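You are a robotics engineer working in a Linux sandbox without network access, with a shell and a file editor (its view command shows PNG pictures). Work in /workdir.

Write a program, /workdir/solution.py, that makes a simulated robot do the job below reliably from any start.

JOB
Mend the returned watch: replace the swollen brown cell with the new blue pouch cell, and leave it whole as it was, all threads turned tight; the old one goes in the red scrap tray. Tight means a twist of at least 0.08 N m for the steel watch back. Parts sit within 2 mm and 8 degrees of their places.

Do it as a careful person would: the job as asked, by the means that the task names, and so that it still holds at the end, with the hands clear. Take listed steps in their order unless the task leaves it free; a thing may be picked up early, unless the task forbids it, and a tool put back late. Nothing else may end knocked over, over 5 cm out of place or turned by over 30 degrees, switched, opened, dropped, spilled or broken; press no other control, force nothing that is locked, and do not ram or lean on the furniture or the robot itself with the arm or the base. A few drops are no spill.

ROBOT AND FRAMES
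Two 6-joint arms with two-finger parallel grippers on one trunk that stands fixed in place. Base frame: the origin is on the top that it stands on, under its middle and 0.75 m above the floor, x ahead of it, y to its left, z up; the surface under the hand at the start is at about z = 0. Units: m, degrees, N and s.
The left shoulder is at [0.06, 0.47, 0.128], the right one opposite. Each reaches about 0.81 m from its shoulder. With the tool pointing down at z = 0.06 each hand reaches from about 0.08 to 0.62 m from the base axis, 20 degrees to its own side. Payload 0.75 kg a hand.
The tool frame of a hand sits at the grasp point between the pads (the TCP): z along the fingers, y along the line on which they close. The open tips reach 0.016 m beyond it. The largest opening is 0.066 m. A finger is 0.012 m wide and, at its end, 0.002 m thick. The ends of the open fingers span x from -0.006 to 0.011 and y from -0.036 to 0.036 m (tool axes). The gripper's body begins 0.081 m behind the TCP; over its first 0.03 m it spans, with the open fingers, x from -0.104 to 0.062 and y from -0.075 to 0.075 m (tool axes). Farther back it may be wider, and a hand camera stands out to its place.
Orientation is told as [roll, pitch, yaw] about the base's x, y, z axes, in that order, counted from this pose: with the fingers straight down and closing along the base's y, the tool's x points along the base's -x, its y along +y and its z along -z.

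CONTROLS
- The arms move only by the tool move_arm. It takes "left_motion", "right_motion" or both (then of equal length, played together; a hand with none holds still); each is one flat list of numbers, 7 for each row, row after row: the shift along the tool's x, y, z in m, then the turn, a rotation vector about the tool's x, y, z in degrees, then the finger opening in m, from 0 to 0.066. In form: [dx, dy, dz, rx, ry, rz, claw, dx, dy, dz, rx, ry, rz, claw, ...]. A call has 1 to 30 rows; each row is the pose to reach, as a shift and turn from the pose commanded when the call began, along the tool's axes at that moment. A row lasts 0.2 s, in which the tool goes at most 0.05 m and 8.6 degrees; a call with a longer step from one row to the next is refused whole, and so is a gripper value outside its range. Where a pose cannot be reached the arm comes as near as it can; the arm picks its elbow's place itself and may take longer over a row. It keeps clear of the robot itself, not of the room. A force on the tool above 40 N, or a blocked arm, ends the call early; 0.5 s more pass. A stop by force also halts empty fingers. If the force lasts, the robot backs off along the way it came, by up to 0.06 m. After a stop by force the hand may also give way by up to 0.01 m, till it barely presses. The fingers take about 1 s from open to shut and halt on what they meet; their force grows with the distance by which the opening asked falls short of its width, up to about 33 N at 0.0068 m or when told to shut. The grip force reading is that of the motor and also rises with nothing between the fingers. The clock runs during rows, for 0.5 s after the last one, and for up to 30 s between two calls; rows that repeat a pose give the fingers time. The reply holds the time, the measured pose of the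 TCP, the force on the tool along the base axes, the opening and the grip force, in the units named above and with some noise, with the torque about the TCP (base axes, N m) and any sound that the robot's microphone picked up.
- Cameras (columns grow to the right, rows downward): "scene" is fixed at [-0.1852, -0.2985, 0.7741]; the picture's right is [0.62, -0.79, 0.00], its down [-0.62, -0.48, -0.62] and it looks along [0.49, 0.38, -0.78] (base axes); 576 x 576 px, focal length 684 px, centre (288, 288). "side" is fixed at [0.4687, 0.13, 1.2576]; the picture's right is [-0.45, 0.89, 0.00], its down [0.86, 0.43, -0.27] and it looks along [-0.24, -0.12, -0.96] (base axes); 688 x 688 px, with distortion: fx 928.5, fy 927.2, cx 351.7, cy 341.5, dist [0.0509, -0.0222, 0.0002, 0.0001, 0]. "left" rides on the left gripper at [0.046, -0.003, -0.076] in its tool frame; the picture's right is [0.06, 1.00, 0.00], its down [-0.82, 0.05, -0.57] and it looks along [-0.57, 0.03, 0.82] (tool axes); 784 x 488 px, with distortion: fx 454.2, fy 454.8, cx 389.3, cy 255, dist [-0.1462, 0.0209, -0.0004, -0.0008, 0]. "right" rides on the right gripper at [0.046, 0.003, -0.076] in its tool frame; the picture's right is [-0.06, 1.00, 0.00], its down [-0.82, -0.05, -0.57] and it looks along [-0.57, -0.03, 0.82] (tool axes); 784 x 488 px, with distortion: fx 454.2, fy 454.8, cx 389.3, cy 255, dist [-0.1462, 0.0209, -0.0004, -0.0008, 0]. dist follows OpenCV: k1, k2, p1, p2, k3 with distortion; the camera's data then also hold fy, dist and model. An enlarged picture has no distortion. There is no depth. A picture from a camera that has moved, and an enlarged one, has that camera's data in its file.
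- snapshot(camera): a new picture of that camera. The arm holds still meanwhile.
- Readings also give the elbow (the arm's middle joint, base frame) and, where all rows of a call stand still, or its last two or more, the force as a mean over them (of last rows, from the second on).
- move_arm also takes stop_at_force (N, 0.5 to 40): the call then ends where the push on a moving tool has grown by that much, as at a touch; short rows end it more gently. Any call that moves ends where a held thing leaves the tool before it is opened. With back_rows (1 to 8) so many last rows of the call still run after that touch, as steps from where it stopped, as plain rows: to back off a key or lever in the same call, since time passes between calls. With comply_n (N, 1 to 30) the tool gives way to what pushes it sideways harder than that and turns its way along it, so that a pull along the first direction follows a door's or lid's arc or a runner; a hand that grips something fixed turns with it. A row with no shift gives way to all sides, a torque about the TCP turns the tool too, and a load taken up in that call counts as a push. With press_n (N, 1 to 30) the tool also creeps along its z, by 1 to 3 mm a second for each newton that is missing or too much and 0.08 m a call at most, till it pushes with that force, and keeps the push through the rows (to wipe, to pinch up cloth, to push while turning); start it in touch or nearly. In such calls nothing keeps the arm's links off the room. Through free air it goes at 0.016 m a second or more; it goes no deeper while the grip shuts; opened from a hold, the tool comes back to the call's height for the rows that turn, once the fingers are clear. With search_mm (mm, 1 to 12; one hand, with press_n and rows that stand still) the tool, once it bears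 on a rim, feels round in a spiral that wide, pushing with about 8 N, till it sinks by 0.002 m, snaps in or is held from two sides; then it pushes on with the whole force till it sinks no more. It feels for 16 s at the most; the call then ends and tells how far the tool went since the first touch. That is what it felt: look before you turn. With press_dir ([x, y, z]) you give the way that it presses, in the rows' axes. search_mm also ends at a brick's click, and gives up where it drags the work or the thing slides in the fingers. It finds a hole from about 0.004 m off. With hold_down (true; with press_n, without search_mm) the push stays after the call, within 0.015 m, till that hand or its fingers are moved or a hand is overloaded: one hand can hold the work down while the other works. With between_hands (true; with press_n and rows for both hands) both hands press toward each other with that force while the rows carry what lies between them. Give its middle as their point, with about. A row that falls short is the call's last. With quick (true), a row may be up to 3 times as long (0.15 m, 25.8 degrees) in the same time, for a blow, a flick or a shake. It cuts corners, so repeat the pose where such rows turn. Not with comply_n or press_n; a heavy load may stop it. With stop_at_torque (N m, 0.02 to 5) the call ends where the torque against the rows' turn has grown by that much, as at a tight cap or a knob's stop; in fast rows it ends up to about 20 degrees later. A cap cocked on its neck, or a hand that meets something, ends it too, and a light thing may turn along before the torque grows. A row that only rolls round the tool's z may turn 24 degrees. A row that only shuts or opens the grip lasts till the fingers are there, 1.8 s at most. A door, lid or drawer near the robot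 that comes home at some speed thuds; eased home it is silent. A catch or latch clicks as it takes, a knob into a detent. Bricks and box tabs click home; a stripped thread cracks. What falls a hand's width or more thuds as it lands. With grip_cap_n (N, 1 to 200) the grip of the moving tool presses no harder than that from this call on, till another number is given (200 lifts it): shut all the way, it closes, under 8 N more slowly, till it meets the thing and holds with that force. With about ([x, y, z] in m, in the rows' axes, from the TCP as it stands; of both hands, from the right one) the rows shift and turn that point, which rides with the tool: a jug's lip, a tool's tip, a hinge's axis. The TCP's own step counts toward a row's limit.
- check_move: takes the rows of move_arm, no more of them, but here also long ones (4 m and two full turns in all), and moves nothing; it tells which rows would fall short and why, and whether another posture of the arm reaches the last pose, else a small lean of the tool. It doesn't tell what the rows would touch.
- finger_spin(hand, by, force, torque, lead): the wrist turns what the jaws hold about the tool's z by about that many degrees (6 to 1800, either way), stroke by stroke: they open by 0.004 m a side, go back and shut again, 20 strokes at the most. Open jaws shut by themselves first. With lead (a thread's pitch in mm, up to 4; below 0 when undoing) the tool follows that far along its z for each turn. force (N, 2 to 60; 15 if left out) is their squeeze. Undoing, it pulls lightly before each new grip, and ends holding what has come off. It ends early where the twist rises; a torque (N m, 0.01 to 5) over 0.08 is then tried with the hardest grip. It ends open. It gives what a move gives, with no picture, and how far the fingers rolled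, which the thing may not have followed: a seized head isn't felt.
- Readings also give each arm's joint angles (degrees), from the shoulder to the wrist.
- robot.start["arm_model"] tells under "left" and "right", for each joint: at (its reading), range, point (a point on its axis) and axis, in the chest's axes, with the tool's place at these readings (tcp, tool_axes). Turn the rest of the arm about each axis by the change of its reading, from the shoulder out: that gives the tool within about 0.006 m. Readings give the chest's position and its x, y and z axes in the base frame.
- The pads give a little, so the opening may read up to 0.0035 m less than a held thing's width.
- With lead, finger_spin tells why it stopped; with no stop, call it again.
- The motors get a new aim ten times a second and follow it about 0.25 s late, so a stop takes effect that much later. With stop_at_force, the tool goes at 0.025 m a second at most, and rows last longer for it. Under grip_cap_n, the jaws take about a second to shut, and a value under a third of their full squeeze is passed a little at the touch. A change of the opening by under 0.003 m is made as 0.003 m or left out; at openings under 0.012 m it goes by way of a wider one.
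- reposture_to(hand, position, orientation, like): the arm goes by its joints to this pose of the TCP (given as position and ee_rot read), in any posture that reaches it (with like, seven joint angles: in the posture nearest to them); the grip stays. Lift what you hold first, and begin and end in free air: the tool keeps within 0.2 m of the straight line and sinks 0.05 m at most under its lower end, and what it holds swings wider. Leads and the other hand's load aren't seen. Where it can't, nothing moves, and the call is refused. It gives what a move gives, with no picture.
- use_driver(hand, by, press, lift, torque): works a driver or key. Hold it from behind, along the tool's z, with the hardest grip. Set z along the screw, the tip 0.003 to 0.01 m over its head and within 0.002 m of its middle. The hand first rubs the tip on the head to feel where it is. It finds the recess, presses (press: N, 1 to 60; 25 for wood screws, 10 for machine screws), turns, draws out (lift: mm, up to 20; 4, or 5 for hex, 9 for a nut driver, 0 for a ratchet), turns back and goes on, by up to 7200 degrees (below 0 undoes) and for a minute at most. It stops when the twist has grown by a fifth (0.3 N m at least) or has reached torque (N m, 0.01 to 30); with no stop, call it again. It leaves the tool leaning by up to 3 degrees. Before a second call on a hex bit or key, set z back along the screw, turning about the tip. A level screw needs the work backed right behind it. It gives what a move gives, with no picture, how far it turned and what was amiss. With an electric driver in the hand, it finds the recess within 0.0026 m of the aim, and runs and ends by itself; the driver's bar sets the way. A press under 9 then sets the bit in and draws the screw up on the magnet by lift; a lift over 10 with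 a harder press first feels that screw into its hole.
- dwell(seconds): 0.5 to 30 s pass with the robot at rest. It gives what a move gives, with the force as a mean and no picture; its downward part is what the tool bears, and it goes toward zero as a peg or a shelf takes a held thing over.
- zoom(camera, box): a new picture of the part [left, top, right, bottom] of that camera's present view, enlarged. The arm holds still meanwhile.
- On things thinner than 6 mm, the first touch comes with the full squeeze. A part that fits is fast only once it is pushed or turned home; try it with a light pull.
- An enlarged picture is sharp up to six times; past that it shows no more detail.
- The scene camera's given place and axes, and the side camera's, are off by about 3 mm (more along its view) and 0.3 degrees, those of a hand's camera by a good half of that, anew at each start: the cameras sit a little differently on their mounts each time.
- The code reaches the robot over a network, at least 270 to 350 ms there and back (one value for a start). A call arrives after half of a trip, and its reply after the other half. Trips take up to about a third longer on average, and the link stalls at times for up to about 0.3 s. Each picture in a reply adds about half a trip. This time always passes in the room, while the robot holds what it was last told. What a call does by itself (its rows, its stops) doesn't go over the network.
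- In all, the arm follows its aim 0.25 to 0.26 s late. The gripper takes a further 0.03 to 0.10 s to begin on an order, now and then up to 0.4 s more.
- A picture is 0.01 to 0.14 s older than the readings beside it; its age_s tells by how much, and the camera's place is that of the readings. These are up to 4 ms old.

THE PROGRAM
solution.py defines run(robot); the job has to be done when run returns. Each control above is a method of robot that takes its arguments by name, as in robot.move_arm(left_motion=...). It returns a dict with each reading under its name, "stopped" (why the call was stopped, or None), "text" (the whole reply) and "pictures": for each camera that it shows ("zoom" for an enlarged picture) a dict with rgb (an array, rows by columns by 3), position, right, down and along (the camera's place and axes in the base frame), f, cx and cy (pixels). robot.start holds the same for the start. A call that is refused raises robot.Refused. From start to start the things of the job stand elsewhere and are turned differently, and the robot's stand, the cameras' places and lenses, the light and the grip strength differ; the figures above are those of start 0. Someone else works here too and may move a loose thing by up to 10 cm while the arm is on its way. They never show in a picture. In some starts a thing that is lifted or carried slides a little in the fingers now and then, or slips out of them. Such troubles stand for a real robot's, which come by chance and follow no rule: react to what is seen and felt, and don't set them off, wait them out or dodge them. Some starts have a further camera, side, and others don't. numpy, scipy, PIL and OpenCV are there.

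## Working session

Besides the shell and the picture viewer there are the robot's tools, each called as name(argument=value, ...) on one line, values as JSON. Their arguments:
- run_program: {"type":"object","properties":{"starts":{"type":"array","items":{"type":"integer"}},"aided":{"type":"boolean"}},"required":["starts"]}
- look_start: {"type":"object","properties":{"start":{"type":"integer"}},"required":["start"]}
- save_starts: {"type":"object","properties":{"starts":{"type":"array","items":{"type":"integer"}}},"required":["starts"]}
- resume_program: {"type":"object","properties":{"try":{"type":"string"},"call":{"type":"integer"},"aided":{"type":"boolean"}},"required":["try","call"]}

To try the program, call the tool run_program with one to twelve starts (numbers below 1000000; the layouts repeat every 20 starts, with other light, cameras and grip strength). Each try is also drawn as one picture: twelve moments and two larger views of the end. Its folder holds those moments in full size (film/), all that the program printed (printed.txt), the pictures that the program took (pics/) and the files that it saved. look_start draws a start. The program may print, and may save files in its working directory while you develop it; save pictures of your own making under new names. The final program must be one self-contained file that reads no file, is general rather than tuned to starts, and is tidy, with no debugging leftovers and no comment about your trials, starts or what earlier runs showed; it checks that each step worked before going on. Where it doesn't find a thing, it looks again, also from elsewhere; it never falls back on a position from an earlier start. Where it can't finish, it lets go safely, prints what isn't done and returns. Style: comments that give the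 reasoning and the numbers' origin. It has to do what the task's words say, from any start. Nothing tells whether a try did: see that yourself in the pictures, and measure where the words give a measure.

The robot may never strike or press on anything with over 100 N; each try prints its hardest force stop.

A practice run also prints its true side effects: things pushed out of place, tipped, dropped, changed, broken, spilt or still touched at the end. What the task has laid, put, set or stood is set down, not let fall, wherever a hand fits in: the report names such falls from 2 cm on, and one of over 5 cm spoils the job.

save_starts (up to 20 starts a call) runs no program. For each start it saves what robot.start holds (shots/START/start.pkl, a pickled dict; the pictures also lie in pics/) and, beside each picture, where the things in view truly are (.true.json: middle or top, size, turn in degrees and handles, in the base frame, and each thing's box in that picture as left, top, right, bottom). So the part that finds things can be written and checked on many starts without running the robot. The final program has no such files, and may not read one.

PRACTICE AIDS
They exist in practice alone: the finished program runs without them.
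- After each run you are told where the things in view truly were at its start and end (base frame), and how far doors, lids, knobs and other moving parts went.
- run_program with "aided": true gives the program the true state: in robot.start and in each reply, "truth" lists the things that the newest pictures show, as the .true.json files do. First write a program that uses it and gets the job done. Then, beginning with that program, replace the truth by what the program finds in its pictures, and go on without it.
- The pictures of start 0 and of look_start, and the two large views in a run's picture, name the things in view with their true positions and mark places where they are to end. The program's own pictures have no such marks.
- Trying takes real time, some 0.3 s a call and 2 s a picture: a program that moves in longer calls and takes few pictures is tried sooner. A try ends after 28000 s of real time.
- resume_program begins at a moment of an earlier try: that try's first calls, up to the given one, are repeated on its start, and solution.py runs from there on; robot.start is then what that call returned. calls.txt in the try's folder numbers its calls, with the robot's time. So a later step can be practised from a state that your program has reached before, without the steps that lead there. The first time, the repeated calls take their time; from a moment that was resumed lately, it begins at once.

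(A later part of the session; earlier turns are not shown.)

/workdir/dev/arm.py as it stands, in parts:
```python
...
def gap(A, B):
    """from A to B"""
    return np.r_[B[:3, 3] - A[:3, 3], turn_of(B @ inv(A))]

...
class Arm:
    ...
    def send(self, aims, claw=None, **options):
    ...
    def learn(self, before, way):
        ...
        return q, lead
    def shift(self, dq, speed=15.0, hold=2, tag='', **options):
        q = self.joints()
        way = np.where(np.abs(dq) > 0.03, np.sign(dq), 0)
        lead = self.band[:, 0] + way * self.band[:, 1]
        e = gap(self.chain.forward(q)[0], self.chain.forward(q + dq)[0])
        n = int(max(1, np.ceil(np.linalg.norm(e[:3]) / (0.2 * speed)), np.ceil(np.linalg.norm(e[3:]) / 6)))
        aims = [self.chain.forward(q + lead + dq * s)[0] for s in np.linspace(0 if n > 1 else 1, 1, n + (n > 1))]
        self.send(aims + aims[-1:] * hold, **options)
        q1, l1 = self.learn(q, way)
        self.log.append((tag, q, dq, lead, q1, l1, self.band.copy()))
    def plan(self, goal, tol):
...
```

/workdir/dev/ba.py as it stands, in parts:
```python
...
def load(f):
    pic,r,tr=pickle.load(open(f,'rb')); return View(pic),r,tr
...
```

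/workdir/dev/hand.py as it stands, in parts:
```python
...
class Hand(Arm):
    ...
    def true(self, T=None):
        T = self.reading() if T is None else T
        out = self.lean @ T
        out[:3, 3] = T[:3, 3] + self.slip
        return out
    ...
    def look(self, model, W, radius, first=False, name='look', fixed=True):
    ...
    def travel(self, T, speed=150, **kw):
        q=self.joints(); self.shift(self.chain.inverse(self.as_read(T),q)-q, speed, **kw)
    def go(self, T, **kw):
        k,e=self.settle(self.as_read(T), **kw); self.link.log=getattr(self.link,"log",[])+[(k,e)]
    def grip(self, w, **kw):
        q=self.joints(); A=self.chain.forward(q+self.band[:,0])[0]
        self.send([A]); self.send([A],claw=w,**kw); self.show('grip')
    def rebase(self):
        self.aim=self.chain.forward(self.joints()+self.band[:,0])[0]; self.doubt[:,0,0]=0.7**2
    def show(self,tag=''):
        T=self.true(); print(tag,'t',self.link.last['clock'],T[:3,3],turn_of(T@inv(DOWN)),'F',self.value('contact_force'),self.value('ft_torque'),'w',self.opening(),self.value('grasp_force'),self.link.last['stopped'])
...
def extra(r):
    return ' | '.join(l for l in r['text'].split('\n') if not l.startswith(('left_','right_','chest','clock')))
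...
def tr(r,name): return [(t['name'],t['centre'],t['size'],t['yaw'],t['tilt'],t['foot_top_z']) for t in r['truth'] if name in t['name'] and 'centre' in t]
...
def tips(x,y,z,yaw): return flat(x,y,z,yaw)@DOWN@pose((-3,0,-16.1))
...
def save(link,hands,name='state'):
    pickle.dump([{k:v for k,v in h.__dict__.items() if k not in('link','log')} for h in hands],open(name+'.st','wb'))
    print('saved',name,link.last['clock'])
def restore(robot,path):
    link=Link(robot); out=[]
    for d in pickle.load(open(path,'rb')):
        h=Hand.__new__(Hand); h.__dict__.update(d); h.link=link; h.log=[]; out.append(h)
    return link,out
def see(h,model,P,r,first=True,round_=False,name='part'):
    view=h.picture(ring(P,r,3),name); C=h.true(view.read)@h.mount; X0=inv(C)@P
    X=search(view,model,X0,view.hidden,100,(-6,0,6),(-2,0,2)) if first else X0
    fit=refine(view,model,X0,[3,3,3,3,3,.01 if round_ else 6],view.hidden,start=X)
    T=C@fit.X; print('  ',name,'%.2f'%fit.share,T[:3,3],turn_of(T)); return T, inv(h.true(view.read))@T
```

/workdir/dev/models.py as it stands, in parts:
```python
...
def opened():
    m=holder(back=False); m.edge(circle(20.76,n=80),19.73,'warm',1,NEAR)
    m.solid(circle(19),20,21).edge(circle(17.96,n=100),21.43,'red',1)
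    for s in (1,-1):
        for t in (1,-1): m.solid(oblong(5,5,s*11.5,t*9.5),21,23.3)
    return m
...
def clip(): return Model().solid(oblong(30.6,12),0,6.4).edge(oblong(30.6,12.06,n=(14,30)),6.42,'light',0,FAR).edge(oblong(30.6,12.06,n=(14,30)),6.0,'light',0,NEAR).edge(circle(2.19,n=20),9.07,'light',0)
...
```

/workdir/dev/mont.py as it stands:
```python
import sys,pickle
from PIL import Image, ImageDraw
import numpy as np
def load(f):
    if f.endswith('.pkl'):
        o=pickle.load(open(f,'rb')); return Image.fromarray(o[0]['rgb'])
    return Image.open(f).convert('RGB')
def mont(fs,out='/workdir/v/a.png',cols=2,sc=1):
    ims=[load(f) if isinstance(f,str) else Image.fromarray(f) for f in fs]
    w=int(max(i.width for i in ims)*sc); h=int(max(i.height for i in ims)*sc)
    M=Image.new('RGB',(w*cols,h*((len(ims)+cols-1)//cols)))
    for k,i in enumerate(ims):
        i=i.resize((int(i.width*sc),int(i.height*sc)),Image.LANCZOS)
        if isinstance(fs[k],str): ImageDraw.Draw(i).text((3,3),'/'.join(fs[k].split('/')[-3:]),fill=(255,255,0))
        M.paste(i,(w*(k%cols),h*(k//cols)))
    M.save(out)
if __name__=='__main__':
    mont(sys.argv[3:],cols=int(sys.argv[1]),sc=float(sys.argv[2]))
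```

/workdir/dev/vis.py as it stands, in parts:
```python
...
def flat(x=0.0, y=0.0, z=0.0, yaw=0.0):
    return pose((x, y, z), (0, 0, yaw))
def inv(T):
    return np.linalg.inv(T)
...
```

resume_program(try="013_start14", call=388, aided=true)

```text
start 14: the program ran to its end; ended at 896 s after 185 calls; force stops 0; side effects: return back is still touched; picture: runs/015_start14/film.png
truly, at the start (base frame, m): blue pouch cell middle [0.134, -0.18, 0.015], turned -98.0 degrees; round watch case middle [0.27, -0.02, 0.019], turned -90.0 degrees; steel watch back middle [0.27, -0.02, 0.026], turned -90.0 degrees; red scrap tray top [0.2, 0.158, 0.004], turned -68.0 degrees; red scrap tray middle [0.2, 0.158, 0.013], turned -68.0 degrees; repair leaflet middle [0.517, -0.111, 0.133], turned -101.0 degrees; small blue parts rest middle [0.149, -0.238, 0.006], turned -98.0 degrees
truly, at the end (base frame, m): blue pouch cell middle [0.27, -0.02, 0.024], turned -89.0 degrees; round watch case middle [0.27, -0.02, 0.019], turned -90.0 degrees; white cell clip middle [0.27, -0.02, 0.027], turned -88.0 degrees; steel watch back middle [0.27, -0.02, 0.031], turned 164.0 degrees; swollen brown cell middle [0.201, 0.159, 0.007], turned -70.0 degrees; red scrap tray top [0.2, 0.158, 0.004], turned -68.0 degrees; red scrap tray middle [0.2, 0.158, 0.013], turned -68.0 degrees; small blue parts rest middle [0.149, -0.238, 0.006], turned -98.0 degrees; repair leaflet middle [0.517, -0.111, 0.133], turned -101.0 degrees
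 0.005], -90.0, 0, [0.021, 0.026]), ('small blue parts rest', [0.149, -0.238, 0.006], [0.17, 0.09, 0.012], -98.0, 0, [0.0, 0.012])]
grip t 680.1 [270.03 -16.29  44.4 ] [ 0.94 -0.99 90.07] F [4.1, 9.2, 1.0] [-0.3, 0.08, 0.02] w 39.5 0.1 None
   clip 0.93 [ 171.18 -242.81    7.06] [ 0.05 -0.05 -7.98]
grip t 709.6 [ 171.63 -239.94   26.49] [ 0.02  0.26 81.98] F [1.3, 1.2, -0.7] [0.08, 0.0, 0.02] w 30.4 6.9 None
   clip 0.92 [270.22 -19.89  32.14] [ -0.69   0.42 -90.18]
   clip 0.92 [269.21 -19.82  24.68] [ -0.38   0.43 -90.23]
   clip 0.91 [269.85 -19.37  23.51] [  0.01   1.16 -90.19]
[('white cell clip', [0.271, -0.019, 0.027], [0.031, 0.012, 0.009], -90.0, 1, [0.022, 0.031])]
grip t 749.4 [273.79 -19.66  41.39] [ 0.33 -1.43 -0.08] F [2.8, 5.1, 1.0] [-0.25, 0.19, -0.07] w 40.300000000000004 0.0 None
   clip 0.95 [269.62 -19.96  22.79] [  0.42  -0.4  -87.87]
[('white cell clip', [0.27, -0.02, 0.027], [0.031, 0.012, 0.009], -88.0, 0, [0.022, 0.031])]
grip t 754.9 [275.5  -20.71  46.38] [-0.08 -1.78  0.02] F [2.7, 5.6, 1.1] [-0.3, 0.11, -0.03] w 37.199999999999996 0.1 None
   coil 0.93 [ 128.   -235.06   12.21] [ -0.64  -0.47 -98.  ]
grip t 776.1 [ 129.33 -231.37   27.48] [-0.02 -0.33 82.05] F [-0.6, 0.2, 0.5] [0.28, -0.15, 0.05] w 24.299999999999997 4.8 None
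   coil 0.93 [270.3  -21.02  38.21] [ -1.12  -0.6  -90.09]
   coil 0.90 [270.37 -20.49  32.18] [ -0.51  -0.41 -90.09]
   coil 0.89 [270.28 -20.06  28.82] [ -0.03  -0.37 -90.11]
[('copper charging coil', [0.27, -0.02, 0.03], [0.026, 0.025, 0.003], -90.0, 0, [0.029, 0.031])]
grip t 808.1 [270.1  -15.73  42.72] [ 0.61 -0.94 89.94] F [1.8, 4.2, 1.0] [-0.32, 0.08, -0.05] w 35.3 0.1 None
   coil 0.89 [270.28 -20.08  29.08] [ -0.4   -0.24 -90.  ]
[('copper charging coil', [0.27, -0.02, 0.03], [0.026, 0.025, 0.003], -90.0, 0, [0.029, 0.032])]
grip t 813.9 [268.78 -16.24  49.5 ] [ 0.89 -0.54 89.97] F [1.6, 5.0, -1.1] [0.19, -0.17, 0.01] w 59.7 0.0 None
   back 1.00 [ 140.41 -293.16   12.41] [ -0.29   0.21 -98.  ]
grip t 855.1 [ 140.44 -292.77   34.17] [ 0.05  0.01 -8.22] F [0.9, -0.1, 0.0] [-0.12, 0.03, -0.03] w 44.8 10.2 None
look share 0.40 166 change [ 1.94 -2.44  0.74 -0.04  0.47  0.94]
look share 0.58 169 change [ 1.87 -2.29  0.58  0.05  0.27  0.76]
   back 1.00 [272.86 -23.06  36.08] [-0.39  0.02 20.75]
look share 0.59 160 change [ 0.41  0.2   0.04 -0.03  0.01 -0.06]
   back 1.00 [269.79 -20.65  26.99] [-0.16 -0.05 20.03]
[4, 3, 4, 3, 3, 2, 5, 6, 5, 1, 7, 2, 1, 4, 3, 2, 3, 2, 9, 7, 7, 9, 2]
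saved state 896.3
```

```bash
cd /workdir; D=runs/015_start14; head -14 $D/printed.txt | cut -c1-200; ls $D/*.pkl | xargs -n1 basename | tr '\n' ' '; python3 dev/mont.py 2 1 $(ls $D/*blue.pkl | tail -2) $(ls $D/*clip.pkl | tail -3) $(ls $D/*coil.pkl | tail -1)
```

```text
grip t 612.4 [269.87 -22.73  50.48] [  0.22   0.04 -89.71] F [-1.9, -2.6, -2.3] [0.21, -0.13, -0.01] w 29.6 0.0 None
   blue 1.00 [ 134.93 -179.96   13.15] [ -0.85  -0.65 -97.96]
grip t 640.6 [ 135.01 -176.64   29.79] [-0.05  0.08 82.14] F [-1.2, 0.0, 0.2] [0.02, -0.06, 0.04] w 19.8 5.4 None
   blue 1.00 [271.   -19.73  32.3 ] [ -0.78  -0.65 -90.28]
   blue 1.00 [270.77 -19.93  25.51] [ -0.39  -0.29 -89.98]
   blue 1.00 [270.37 -20.08  22.35] [ -0.36  -0.32 -90.06]
[('blue pouch cell', [0.27, -0.019, 0.024], [0.024, 0.02, 0.005], -90.0, 1, [0.021, 0.027]), ('small blue parts rest', [0.149, -0.238, 0.006], [0.17, 0.09, 0.012], -98.0, 0, [0.0, 0.012])]
grip t 674.5 [270.31 -16.13  38.43] [ 0.95 -1.14 90.06] F [4.6, 10.3, 2.0] [-0.31, 0.15, 0.02] w 27.7 0.0 None
   blue 1.00 [270.26 -20.23  22.2 ] [ -0.91  -0.81 -90.08]
[('blue pouch cell', [0.27, -0.02, 0.024], [0.024, 0.02, 0.005], -90.0, 0, [0.021, 0.026]), ('small blue parts rest', [0.149, -0.238, 0.006], [0.17, 0.09, 0.012], -98.0, 0, [0.0, 0.012])]
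grip t 680.1 [270.03 -16.29  44.4 ] [ 0.94 -0.99 90.07] F [4.1, 9.2, 1.0] [-0.3, 0.08, 0.02] w 39.5 0.1 None
   clip 0.93 [ 171.18 -242.81    7.06] [ 0.05 -0.05 -7.98]
grip t 709.6 [ 171.63 -239.94   26.49] [ 0.02  0.26 81.98] F [1.3, 1.2, -0.7] [0.08, 0.0, 0.02] w 30.4 6.9 None
   clip 0.92 [270.22 -19.89  32.14] [ -0.69   0.42 -90.18]
001_look.pkl 002_look.pkl 003_blue.pkl 004_look.pkl 005_look.pkl 006_blue.pkl 007_look.pkl 008_blue.pkl 009_look.pkl 010_blue.pkl 011_look.pkl 012_blue.pkl 013_look.pkl 014_look.pkl 015_clip.pkl 016_look.pkl 017_look.pkl 018_clip.pkl 019_look.pkl 020_clip.pkl 021_look.pkl 022_clip.pkl 023_look.pkl 024_clip.pkl 025_look.pkl 026_look.pkl 027_coil.pkl 028_look.pkl 029_look.pkl 030_coil.pkl 031_look.pkl 032_coil.pkl 033_look.pkl 034_coil.pkl 035_look.pkl 036_coil.pkl 037_look.pkl 038_look.pkl 039_back.pkl 040_look.pkl 041_look.pkl 042_back.pkl 043_look.pkl 044_back.pkl 
```

View /workdir/v/a.png

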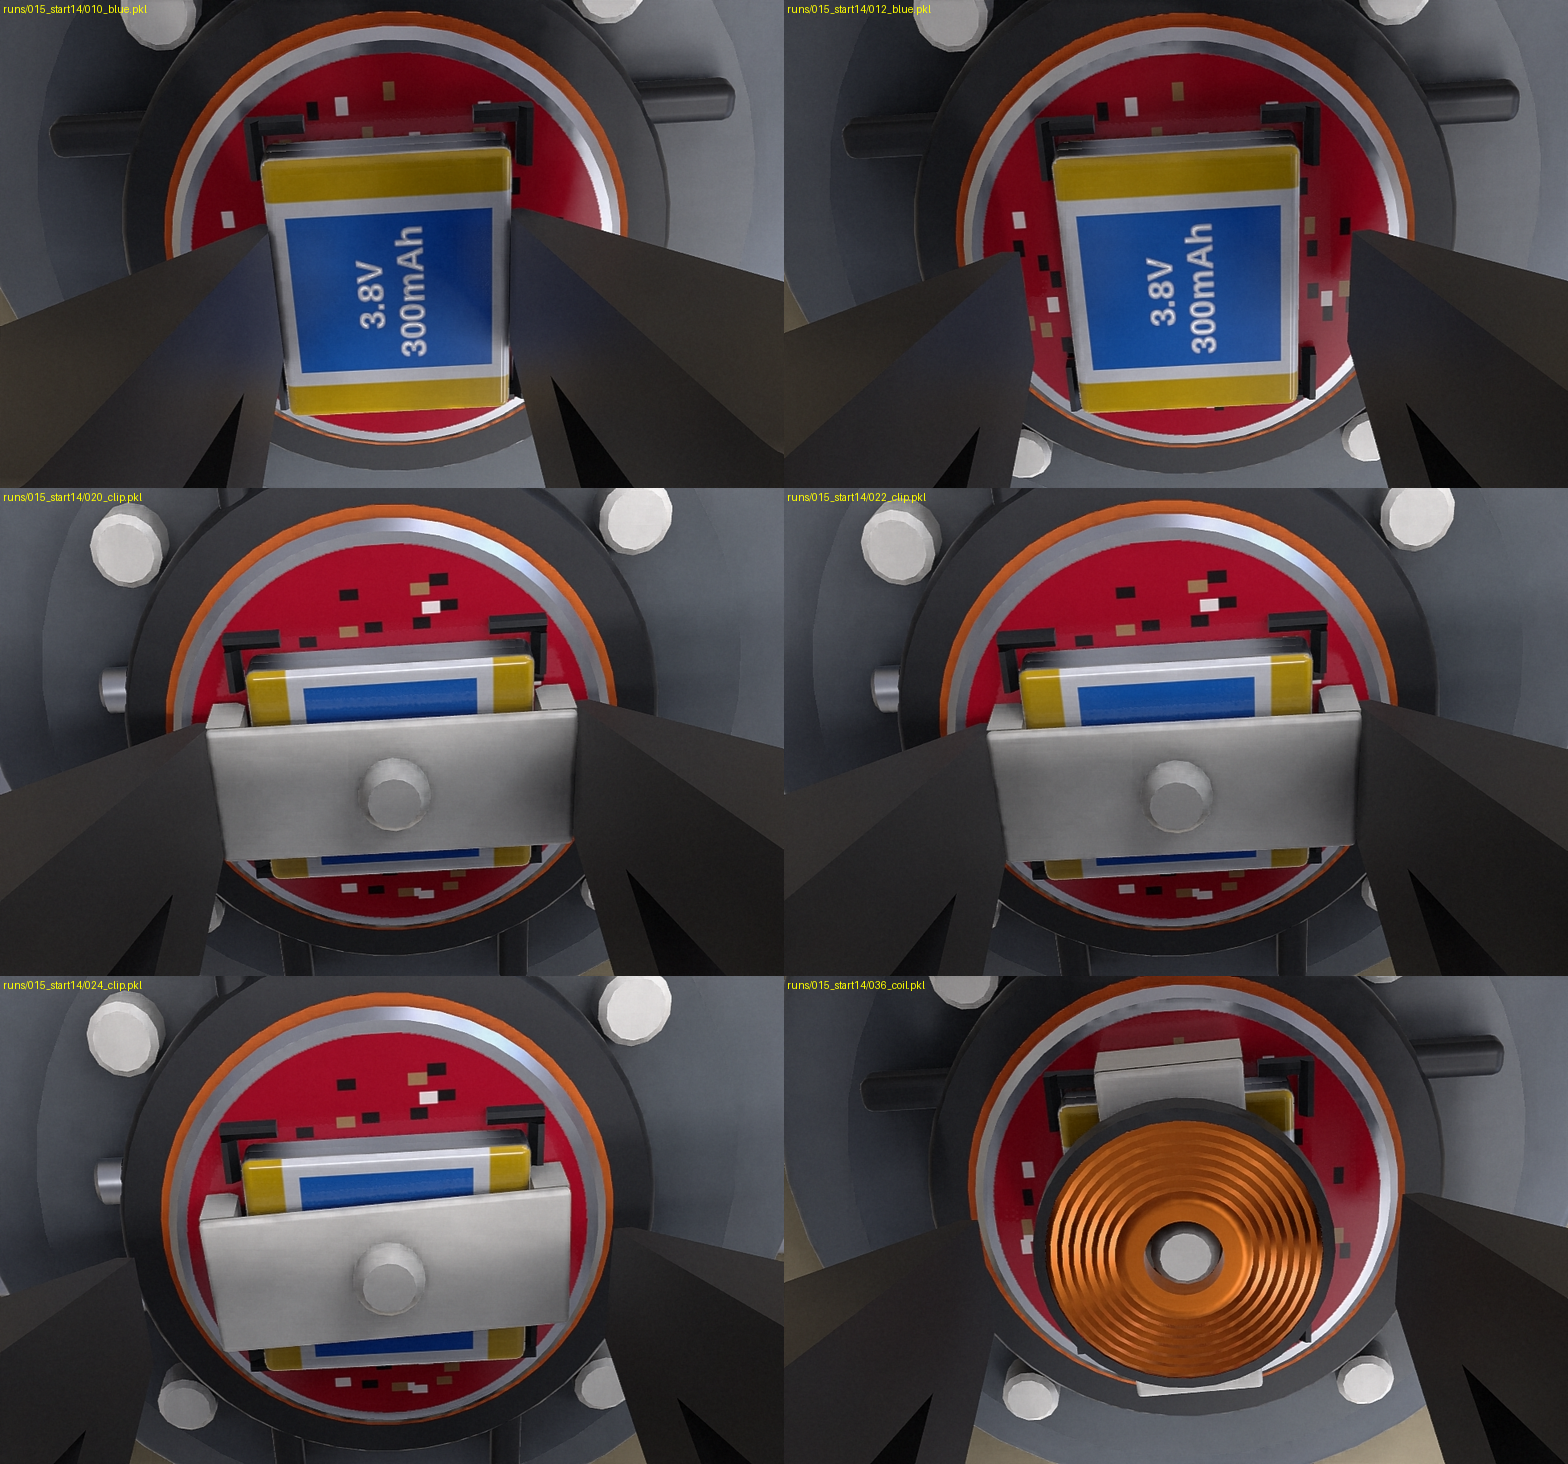

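```bash
cd /workdir; ls v | head -50; ls runs/002_start7 runs/003_start10 runs/002_start7/pics | head -60
```

```text
a.png
p.png
p2.png
scenes0.png
scenes12.png
scenes18.png
scenes6.png
runs/002_start7:
calls.txt
film
film.png
pics
printed.txt
solution.py

runs/002_start7/pics:
000_left.json
000_left.png
000_right.json
000_right.png
000_scene.json
000_scene.png
000_side.json
000_side.png
001_zoom.json
001_zoom.png
002_zoom.json
002_zoom.png
003_zoom.json
003_zoom.png
004_zoom.json
004_zoom.png
005_zoom.json
005_zoom.png
006_zoom.json
006_zoom.png
007_zoom.json
007_zoom.png

runs/003_start10:
a150.pkl
a65.pkl
a90.pkl
c0.pkl
c30.pkl
calls.txt
film
film.png
pics
printed.txt
solution.py
z65.pkl
```

```bash
cd /workdir; python3 dev/mont.py 3 1 runs/002_start7/pics/00[1-6]_zoom.png
```

```text
(no output)
```

View /workdir/v/a.png

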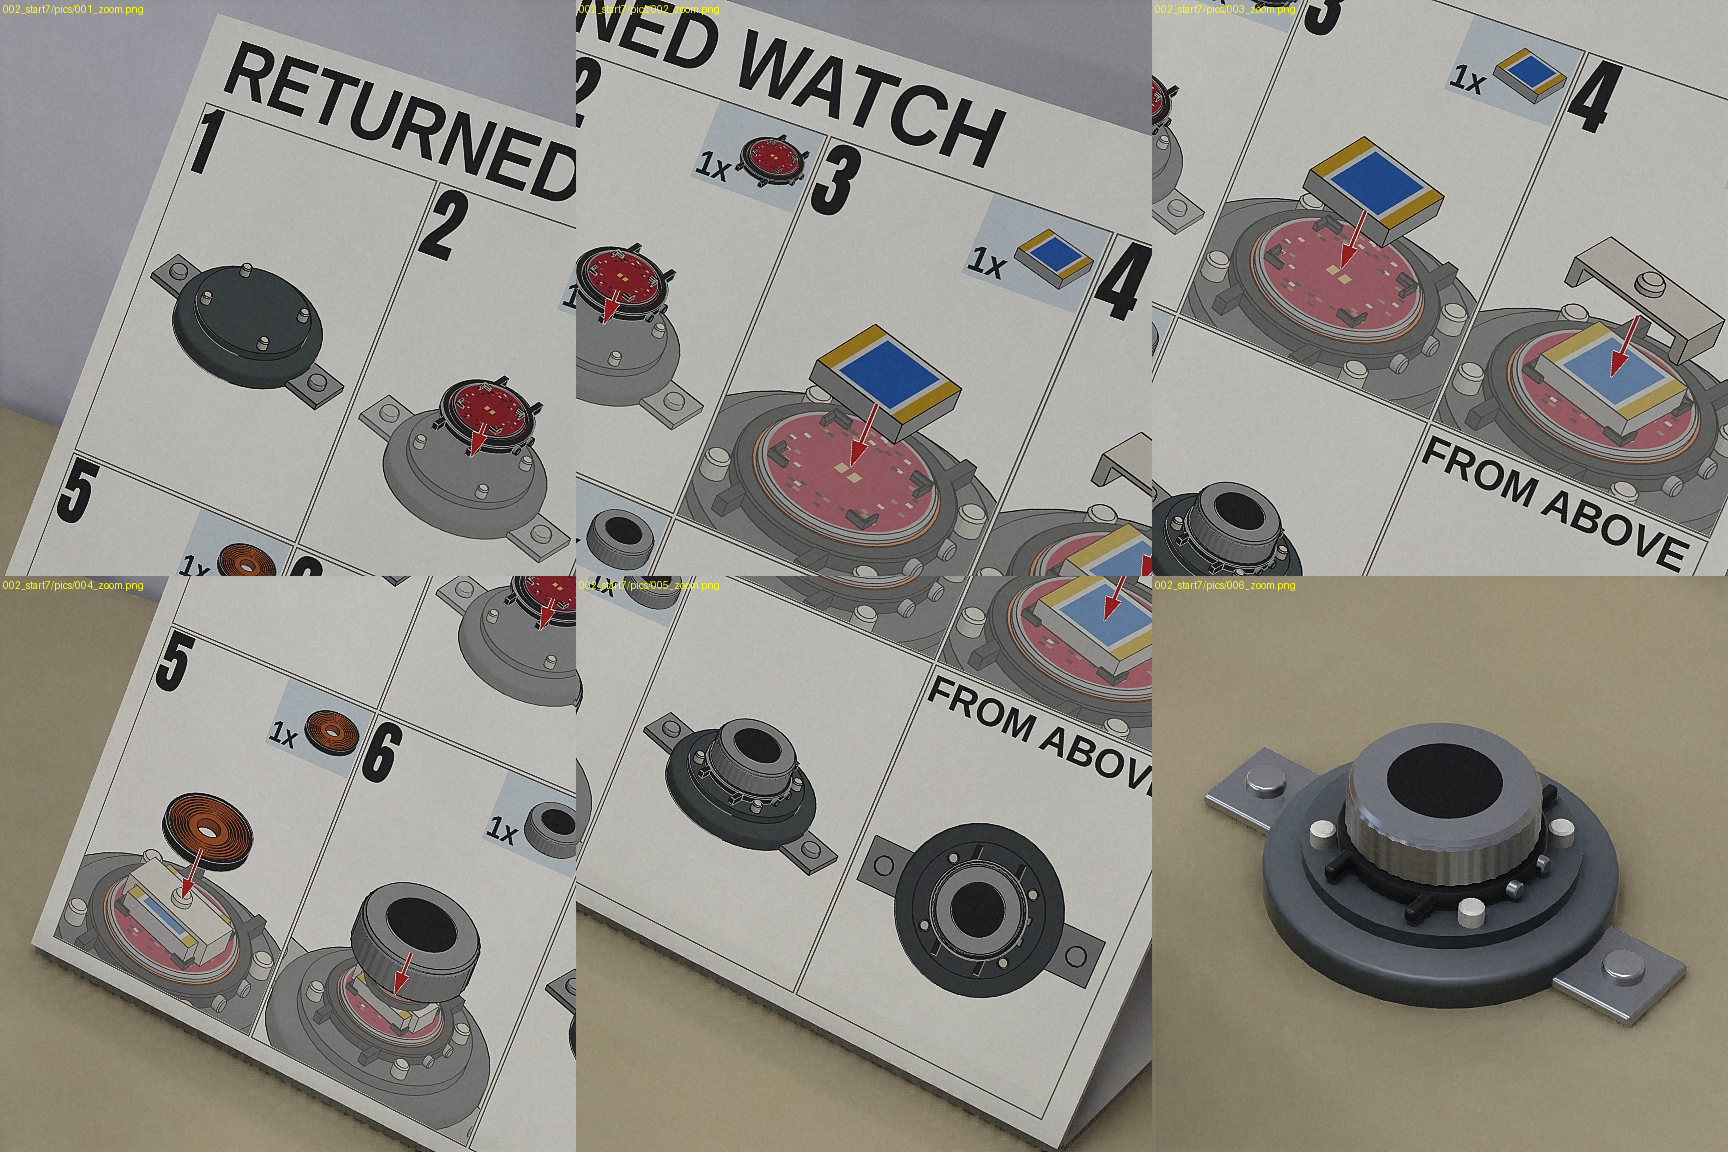

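```bash
cd /workdir; D=runs/015_start14; awk '$2>745 && $2<758' $D/calls.txt; tail -2 $D/calls.txt
cat > solution.py <<'E'
import sys,pickle; sys.path.insert(0,'/workdir/dev')
from hand import *
def run(robot):
    link,(R,L)=restore(robot,'/workdir/runs/015_start14/state.st')
    W=flat(270,-20,0,-90); w=W[:2,3]; S=W@flat(0,0,21.43)
    R.rebase(); R.claw=40; R.show(); R.look(opened(),W,60)
    R.travel(tips(*w,36,0),20); R.grip(16)
    for f in (3,6,10,15,20):
        R.go(tips(*w,33,0)); R.look(opened(),W,45); R.go(tips(*w,30.5,0))
        r=R.send([R.aim]*8,press_n=f); R.show('press %d'%f); print(extra(r)); R.look(opened(),W,45); R.show()
        R.rebase(); R.travel(tips(*w,36,0),20); R.look(opened(),W,45); see(R,clip(),S,22,True,0,'clip'); print(tr(link.last,'clip'))
E
```

```text
475 745.9 s move_arm
476 746.3 s zoom
477 746.9 s zoom
478 748.1 s move_arm
479 749.4 s move_arm
480 751.5 s move_arm
481 751.9 s zoom
482 752.5 s zoom
483 753.8 s move_arm
484 754.9 s move_arm
485 756.4 s move_arm
572 894.8 s move_arm
573 896.3 s move_arm
```

resume_program(try="015_start14", call=482, aided=true)

```text
start 14: the program ran to its end; ended at 875 s after 83 calls; force stops 0; side effects: none; picture: runs/016_start14/film.png
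truly, at the start (base frame, m): blue pouch cell middle [0.134, -0.18, 0.015], turned -98.0 degrees; round watch case middle [0.27, -0.02, 0.019], turned -90.0 degrees; steel watch back middle [0.27, -0.02, 0.026], turned -90.0 degrees; red scrap tray top [0.2, 0.158, 0.004], turned -68.0 degrees; red scrap tray middle [0.2, 0.158, 0.013], turned -68.0 degrees; repair leaflet middle [0.517, -0.111, 0.133], turned -101.0 degrees; small blue parts rest middle [0.149, -0.238, 0.006], turned -98.0 degrees
truly, at the end (base frame, m): blue pouch cell middle [0.27, -0.02, 0.024], turned -90.0 degrees; copper charging coil middle [0.128, -0.235, 0.013], turned -98.0 degrees; round watch case middle [0.27, -0.02, 0.019], turned -90.0 degrees; white cell clip middle [0.254, -0.076, 0.005], turned -94.0 degrees; steel watch back middle [0.141, -0.293, 0.019], turned 51.0 degrees; swollen brown cell middle [0.201, 0.159, 0.007], turned -70.0 degrees; red scrap tray top [0.2, 0.158, 0.004], turned -68.0 degrees; red scrap tray middle [0.2, 0.158, 0.013], turned -68.0 degrees; small blue parts rest middle [0.149, -0.238, 0.006], turned -98.0 degrees; repair leaflet middle [0.517, -0.111, 0.133], turned -101.0 degrees
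 t 752.8 [264.73 -39.35  57.59] [ 0.61 -1.55  8.7 ] F [-0.6, -1.8, -7.6] [0.29, -0.09, -0.02] w 39.9 0.1 None
grip t 760.0 [276.12 -17.12  64.88] [ 1.34 -0.71  0.08] F [0.2, 0.0, -0.6] [0.02, 0.07, -0.02] w 16.0 0.1 None
press 3 t 773.2 [274.6  -17.36  42.75] [ 1.52 -0.73  0.07] F [4.3, 8.2, 15.3] [-0.49, 0.32, -0.03] w 16.7 1.8 None
right joints allow a turn about the tool's z of: [100.0, -240.0]
 t 773.2 [274.36 -17.45  43.22] [ 1.52 -0.77  0.07] F [4.3, 8.2, 15.3] [-0.49, 0.32, -0.03] w 16.7 1.8 None
   clip 0.52 [265.58 -23.53  18.87] [  1.74  -1.16 -89.89]
[('white cell clip', [0.254, -0.076, 0.005], [0.031, 0.012, 0.009], -94.0, 156, [-0.002, 0.012])]
press 6 t 798.6 [273.29 -19.09  42.31] [ 0.44 -0.15  0.01] F [-0.1, 1.0, 9.7] [0.1, 0.12, -0.01] w 16.7 1.6 None
right joints allow a turn about the tool's z of: [100.0, -240.0]
 t 798.6 [273.17 -19.    42.68] [ 0.39 -0.21 -0.04] F [-0.1, 1.0, 9.7] [0.1, 0.12, -0.01] w 16.7 1.6 None
   clip 0.40 [266.22 -23.2   16.18] [  0.78  -0.19 -89.9 ]
[('white cell clip', [0.254, -0.076, 0.005], [0.031, 0.012, 0.009], -94.0, 156, [-0.002, 0.012])]
press 10 t 822.4 [274.19 -17.01  42.64] [ 1.05 -0.64  0.18] F [-0.7, -1.4, 10.9] [0.16, 0.04, -0.03] w 16.7 2.0 None
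right joints allow a turn about the tool's z of: [100.0, -240.0]
 t 822.4 [274.37 -16.73  42.86] [ 1.03 -0.71  0.18] F [-0.7, -1.4, 10.9] [0.16, 0.04, -0.03] w 16.7 2.0 None
   clip 0.41 [265.62 -23.43  17.86] [  0.74  -0.38 -89.94]
[('white cell clip', [0.254, -0.076, 0.005], [0.031, 0.012, 0.009], -94.0, 156, [-0.002, 0.012])]
press 15 t 838.9 [273.85 -18.76  42.74] [ 0.55 -0.08  0.11] F [1.2, 6.6, 19.4] [-0.42, 0.22, -0.04] w 17.1 2.5 None
right joints allow a turn about the tool's z of: [100.0, -240.0]
 t 838.9 [273.92 -18.72  42.43] [ 0.54 -0.1   0.08] F [1.2, 6.6, 19.4] [-0.42, 0.22, -0.04] w 17.1 2.5 None
   clip 0.41 [265.74 -23.4   17.71] [  0.68  -0.34 -89.99]
[('white cell clip', [0.254, -0.076, 0.005], [0.031, 0.012, 0.009], -94.0, 156, [-0.002, 0.012])]
press 20 t 870.8 [275.13 -15.7   42.66] [ 1.93 -0.68  0.01] F [0.7, 1.9, 24.7] [-0.62, 0.4, -0.02] w 17.9 4.7 None
right joints allow a turn about the tool's z of: [100.0, -240.0]
 t 870.8 [275.32 -15.9   42.94] [ 1.93 -0.79 -0.02] F [0.7, 1.9, 24.7] [-0.62, 0.4, -0.02] w 17.9 4.7 None
   clip 0.43 [265.13 -12.39  17.91] [ -0.02  -0.94 -90.05]
[('white cell clip', [0.254, -0.076, 0.005], [0.031, 0.012, 0.009], -94.0, 156, [-0.002, 0.012])]
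```

View /workdir/runs/016_start14/film.png

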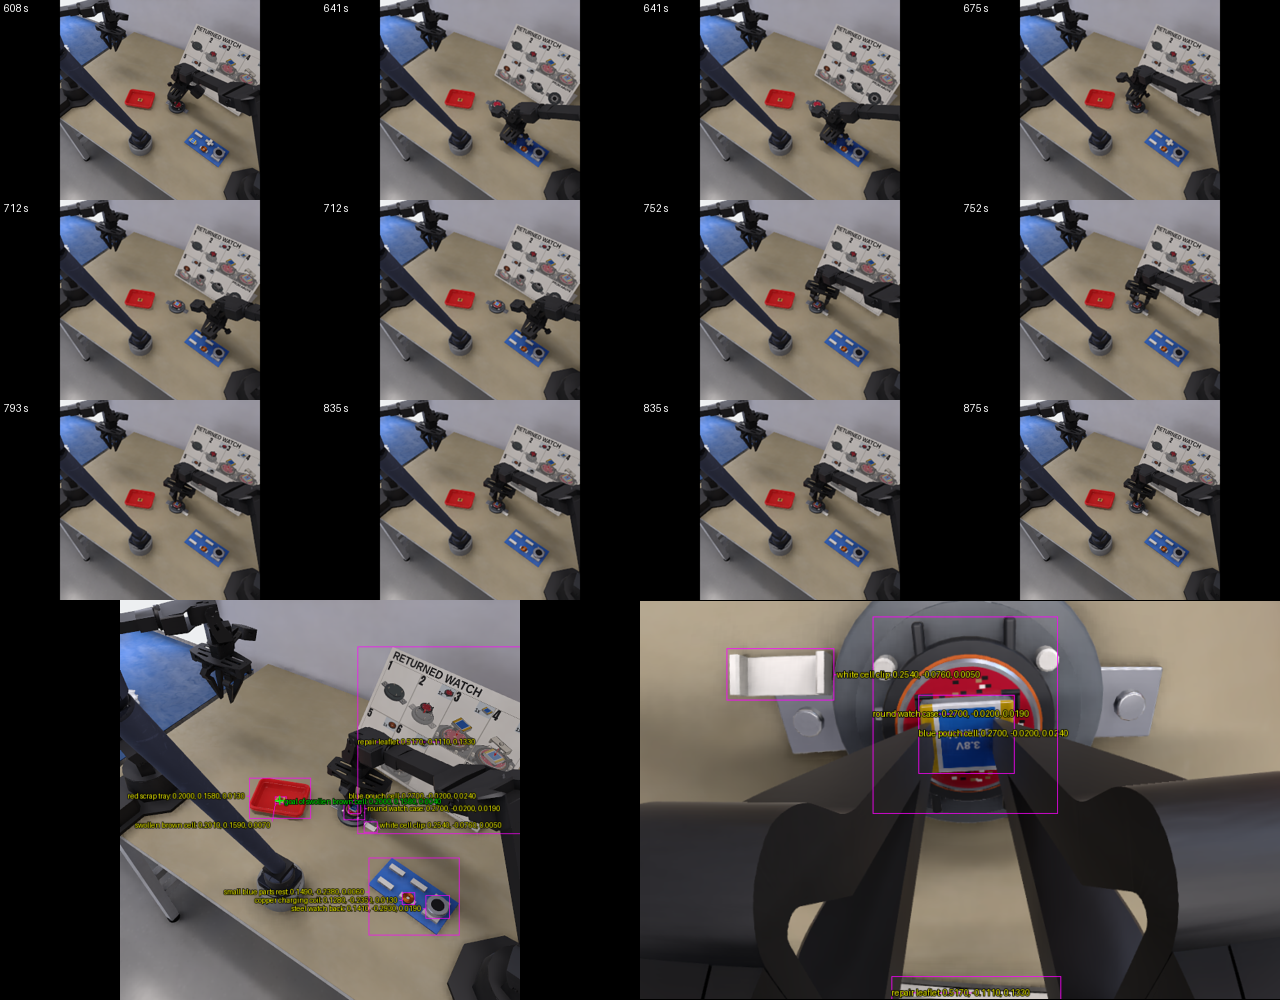

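```bash
cd /workdir; D=runs/016_start14; head -3 $D/calls.txt; awk '$1>470 && $1<490' $D/calls.txt; ls $D/film $D/pics | head -40; python3 - <<'E'
import sys; sys.path.insert(0,'dev')
from ba import *
for f in ['runs/015_start14/022_clip.pkl','runs/015_start14/024_clip.pkl','runs/016_start14/001_look.pkl']:
    v,r,tr=load(f); print(r['clock'],r['right_position'],r['right_ee_rot'],r['right_joint angles'],[(t['name'],t['centre'],t['tilt']) for t in tr if 'clip' in t['name']])
E
```

```text
1 3.1 s move_arm
2 6.2 s move_arm
3 6.6 s zoom
471 739.5 s move_arm
472 741.0 s move_arm
473 742.9 s move_arm
474 744.3 s move_arm
475 745.8 s move_arm
476 746.2 s zoom
477 746.8 s zoom
478 748.1 s move_arm
479 749.7 s move_arm
480 751.8 s move_arm
481 752.2 s zoom
482 752.8 s zoom
483 753.4 s zoom
484 756.3 s move_arm
485 757.7 s move_arm
486 760.0 s move_arm
487 762.6 s move_arm
488 764.1 s move_arm
489 765.6 s move_arm
runs/016_start14/film:
00_608s.png
01_641s.png
02_641s.png
03_675s.png
04_712s.png
05_712s.png
06_752s.png
07_752s.png
08_793s.png
09_835s.png
10_835s.png
11_875s.png

runs/016_start14/pics:
539_zoom.json
539_zoom.png
540_zoom.json
540_zoom.png
547_zoom.json
547_zoom.png
552_zoom.json
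552_zoom.png
554_zoom.json
554_zoom.png
555_zoom.json
555_zoom.png
567_zoom.json
567_zoom.png
570_zoom.json
570_zoom.png
572_zoom.json
572_zoom.png
573_zoom.json
573_zoom.png
583_zoom.json
583_zoom.png
587_zoom.json
587_zoom.png
589_zoom.json
745.9 [0.2793, -0.027, 0.0386] [-2.6, -2.2, -2.8] [64.9, 34.3, 0.0, 76.0, -3.2, 71.3, 68.8] [('white cell clip', [0.271, -0.019, 0.027], 1)]
751.5 [0.2805, -0.0287, 0.0426] [-3.2, -2.6, -2.6] [64.9, 34.1, 0.0, 75.6, -3.7, 72.3, 68.8] [('white cell clip', [0.27, -0.02, 0.027], 0)]
752.8 [0.2706, -0.0466, 0.0553] [-2.4, -2.1, 6.1] [64.9, 28.7, 0.0, 82.4, -3.3, 69.9, 59.9] [('white cell clip', [0.254, -0.076, 0.005], 156)]
```

```bash
cd /workdir; paste <(awk '$2>708 && $2<722' runs/015_start14/calls.txt) <(awk '$2>708 && $2<722' runs/016_start14/calls.txt)
cat > solution.py <<'E'
def run(robot):
    print(robot.start['text']); print([t for t in robot.start['truth'] if 'clip' in t['name']])
E
```

```text
452 709.6 s move_arm	452 709.6 s move_arm
453 712.3 s move_arm	453 712.3 s move_arm
454 716.6 s move_arm	454 716.5 s move_arm
455 717.0 s zoom	455 716.9 s zoom
456 720.4 s move_arm	456 720.3 s move_arm
457 721.8 s move_arm	457 721.7 s move_arm
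```

resume_program(try="015_start14", call=454, aided=true)

```text
start 14: the program ran to its end; ended at 717 s after 0 calls; force stops 0; side effects: return clip is still touched; picture: runs/017_start14/film.png
truly, at the start (base frame, m): blue pouch cell middle [0.134, -0.18, 0.015], turned -98.0 degrees; round watch case middle [0.27, -0.02, 0.019], turned -90.0 degrees; steel watch back middle [0.27, -0.02, 0.026], turned -90.0 degrees; red scrap tray top [0.2, 0.158, 0.004], turned -68.0 degrees; red scrap tray middle [0.2, 0.158, 0.013], turned -68.0 degrees; repair leaflet middle [0.517, -0.111, 0.133], turned -101.0 degrees; small blue parts rest middle [0.149, -0.238, 0.006], turned -98.0 degrees
truly, at the end (base frame, m): blue pouch cell middle [0.27, -0.02, 0.024], turned -90.0 degrees; copper charging coil middle [0.128, -0.235, 0.013], turned -98.0 degrees; round watch case middle [0.27, -0.02, 0.019], turned -90.0 degrees; white cell clip middle [0.269, -0.021, 0.059], turned -89.0 degrees; steel watch back middle [0.141, -0.293, 0.019], turned 51.0 degrees; swollen brown cell middle [0.201, 0.159, 0.007], turned -70.0 degrees; red scrap tray top [0.2, 0.158, 0.004], turned -68.0 degrees; red scrap tray middle [0.2, 0.158, 0.013], turned -68.0 degrees; repair leaflet middle [0.517, -0.111, 0.133], turned -101.0 degrees; small blue parts rest middle [0.149, -0.238, 0.006], turned -98.0 degrees
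clock: 716.6
left_position: [0.2463, 0.3366, 0.2315]
left_ee_rot: [-2.5, 4.0, 1.7]
left_contact_force: [0.2, 0.3, -0.3]
left_mean force: [0.28, 0.17, -0.25]
left_ft_torque: [0.0, -0.01, -0.02]
left_grip_width: 0.0304
left_grasp_force: 0.0
left_joint angles: [31.9, -23.4, 0.0, 112.7, 4.3, 92.6, 33.8]
left_elbow: [0.005, 0.504, 0.4268]
right_position: [0.2783, -0.0286, 0.0719]
right_ee_rot: [-3.0, -0.1, -1.4]
right_contact_force: [-8.4, -16.3, -2.1]
right_mean force: [-7.68, -15.75, -2.53]
right_ft_torque: [0.25, -0.22, 0.05]
right_grip_width: 0.0304
right_grasp_force: 6.9
right_joint angles: [64.2, 32.6, 0.0, 72.3, -1.3, 77.8, 65.9]
right_elbow: [0.152, -0.2792, 0.349]
right joints allow a turn about the tool's z of: [100.0, -240.0]
chest position: [0.0, -0.0001, 0.1282]
chest axes: [[1.0, 0.0, 0.0], [0.0, 1.0, 0.0], [0.0, 0.0, 1.0]]
[{'name': 'white cell clip', 'centre': [0.269, -0.021, 0.059], 'size': [0.031, 0.012, 0.009], 'yaw': -89.0, 'tilt': 1, 'foot_top_z': [0.054, 0.064]}]
```

```bash
cd /workdir; python3 - <<'E'
s=open('dev/arm.py').read()
s=s.replace("hold=2, tag='', **options):","hold=2, tag='', free=True, **options):")
s=s.replace("        q1, l1 = self.learn(q, way)\n","        if not free: return\n        q1, l1 = self.learn(q, way)\n")
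open('dev/arm.py','w').write(s)
E
cat > solution.py <<'E'
import sys,pickle; sys.path.insert(0,'/workdir/dev')
from hand import *
def step(R,T,free=True,speed=15):
    R.travel(T,speed,free=free); print('   err',gap(T,R.true()))
def run(robot):
    link,(R,L)=restore(robot,'/workdir/runs/015_start14/state.st'); R.band=np.array([[0, .2], [-.6, 1.0], [-.15, .5], [.3, .15], [0, .15], [0, .2]])
    W=flat(270,-20,0,-90); w=W[:2,3]; S=W@flat(0,0,21.43); rest_=flat(149,-238,0,-98)
    R.rebase(); R.claw=0; I=inv(tips(0,0,3,90))
    for up in (25,15): R.go(flat(0,0,up)@S@inv(I))
    R.look(opened(),W,45); _,I=see(R,clip(),R.true()@I,22,True,0,'clip')
    for up in (10,7,4.5,2.5): step(R,flat(0,0,up)@S@inv(I))
    step(R,flat(0,0,1)@S@inv(I),False)
    R.grip(40); R.travel(tips(*w,36,0),20); R.look(opened(),W,45); see(R,clip(),S,22,True,0,'clip'); R.grip(16)
    for f in (2,6,10,15):
        R.go(tips(*w,33,0)); R.travel(tips(*w,30,0),15); keep=R.band.copy(),R.aim
        r=R.send([R.aim]*8,press_n=f); R.show('press %d'%f); print(extra(r)[:-70]); print(tr(link.last,'clip'))
        R.rebase(); R.travel(tips(*w,38,0),20); R.grip(40); R.look(opened(),W,45); see(R,clip(),S,22,True,0,'clip'); R.grip(16)
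    R.grip(36); save(link,[R,L])
E
```

```text
(no output)
```

resume_program(try="015_start14", call=454, aided=true)

```text
start 14: the program ran to its end; ended at 877 s after 106 calls; force stops 0; side effects: none; picture: runs/018_start14/film.png
truly, at the start (base frame, m): blue pouch cell middle [0.134, -0.18, 0.015], turned -98.0 degrees; round watch case middle [0.27, -0.02, 0.019], turned -90.0 degrees; steel watch back middle [0.27, -0.02, 0.026], turned -90.0 degrees; red scrap tray top [0.2, 0.158, 0.004], turned -68.0 degrees; red scrap tray middle [0.2, 0.158, 0.013], turned -68.0 degrees; repair leaflet middle [0.517, -0.111, 0.133], turned -101.0 degrees; small blue parts rest middle [0.149, -0.238, 0.006], turned -98.0 degrees
truly, at the end (base frame, m): blue pouch cell middle [0.27, -0.02, 0.024], turned -90.0 degrees; copper charging coil middle [0.128, -0.235, 0.013], turned -98.0 degrees; round watch case middle [0.27, -0.02, 0.019], turned -90.0 degrees; white cell clip middle [0.27, -0.02, 0.026], turned -89.0 degrees; steel watch back middle [0.141, -0.293, 0.019], turned 51.0 degrees; swollen brown cell middle [0.201, 0.159, 0.007], turned -70.0 degrees; red scrap tray top [0.2, 0.158, 0.004], turned -68.0 degrees; red scrap tray middle [0.2, 0.158, 0.013], turned -68.0 degrees; repair leaflet middle [0.517, -0.111, 0.133], turned -101.0 degrees; small blue parts rest middle [0.149, -0.238, 0.006], turned -98.0 degrees
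 -0.13] F [0.6, 3.7, -0.7] [-0.25, 0.04, 0.01] w 40.300000000000004 0.1 None
   clip 0.94 [269.99 -19.71  22.83] [  0.22  -0.22 -89.43]
grip t 763.9 [273.92 -19.62  51.54] [ 0.11 -0.17 -0.01] F [3.0, 6.3, 0.5] [-0.31, 0.07, 0.01] w 16.299999999999997 0.1 None
press 2 t 783.0 [274.42 -17.32  45.44] [ 0.71 -0.28  0.19] F [-1.7, -5.6, 7.7] [-0.25, 0.14, -0.02] w 17.1 1.5 None

[('white cell clip', [0.27, -0.019, 0.027], [0.031, 0.012, 0.009], -89.0, 1, [0.022, 0.031])]
grip t 787.5 [272.42 -20.52  47.04] [-0.49  0.02  0.2 ] F [-5.6, -12.4, -1.6] [0.25, -0.2, 0.02] w 40.300000000000004 0.1 None
   clip 0.88 [269.99 -19.94  22.85] [  0.6   -0.25 -89.21]
grip t 792.0 [272.3  -20.34  46.74] [-0.47  0.18  0.19] F [0.5, 0.8, 1.6] [-0.07, 0.13, -0.02] w 16.7 0.0 None
press 6 t 806.8 [273.2  -19.54  44.14] [ 0.53 -0.32  0.17] F [4.7, 8.7, 10.7] [-0.4, 0.36, -0.04] w 17.5 2.0 None
right jo
[('white cell clip', [0.27, -0.02, 0.026], [0.031, 0.012, 0.009], -89.0, 0, [0.021, 0.03])]
grip t 811.7 [273.5  -20.44  48.64] [ 0.02 -0.01 -0.02] F [0.1, 1.7, 0.1] [0.22, -0.03, -0.01] w 39.5 0.0 None
   clip 0.94 [269.82 -19.95  21.67] [  0.19  -0.12 -89.3 ]
grip t 816.4 [273.87 -19.71  48.08] [ 0.24 -0.14 -0.12] F [-0.3, -0.4, -1.0] [0.31, -0.11, 0.01] w 16.0 0.0 None
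press 10 t 836.1 [272.77 -19.71  44.58] [-0.16  0.05  0.19] F [3.3, 6.2, 13.9] [-0.28, 0.27, -0.07] w 16.0 0.1 None

[('white cell clip', [0.27, -0.02, 0.026], [0.031, 0.012, 0.009], -89.0, 0, [0.021, 0.03])]
grip t 840.9 [272.17 -22.41  44.38] [-0.66  0.34  0.3 ] F [2.6, 4.7, 2.3] [-0.33, 0.12, 0.02] w 39.5 0.1 None
   clip 0.87 [269.89 -20.03  21.53] [  0.46  -0.22 -89.29]
grip t 845.8 [268.34 -20.86  44.42] [-0.67  0.66  0.78] F [-0.9, -4.2, -1.1] [-0.03, -0.09, 0.0] w 16.7 0.1 stopped in row 1 (right hand): the held thing left the tool; the commanded pose is now the measured one
press 15 t 865.5 [273.44 -20.26  44.52] [ 1.41 -0.79 -0.09] F [-0.6, 2.3, 19.9] [-0.64, 0.45, -0.03] w 18.599999999999998 5.0 None

[('white cell clip', [0.27, -0.02, 0.026], [0.031, 0.012, 0.009], -89.0, 0, [0.021, 0.03])]
grip t 870.3 [273.64 -19.66  42.62] [0.12 0.   0.04] F [2.2, 6.6, 4.1] [-0.2, 0.17, -0.02] w 40.300000000000004 0.0 None
   clip 0.92 [269.96 -19.97  21.49] [  0.53  -0.15 -89.21]
grip t 874.4 [274.31 -20.1   41.74] [ 0.19  0.06 -0.14] F [3.3, 7.1, 9.3] [-0.35, 0.28, 0.04] w 30.4 7.0 None
grip t 876.8 [274.31 -20.    40.84] [ 0.2   0.06 -0.04] F [-0.9, -0.6, 2.6] [-0.07, -0.06, 0.0] w 36.5 0.1 None
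saved state 876.8
```

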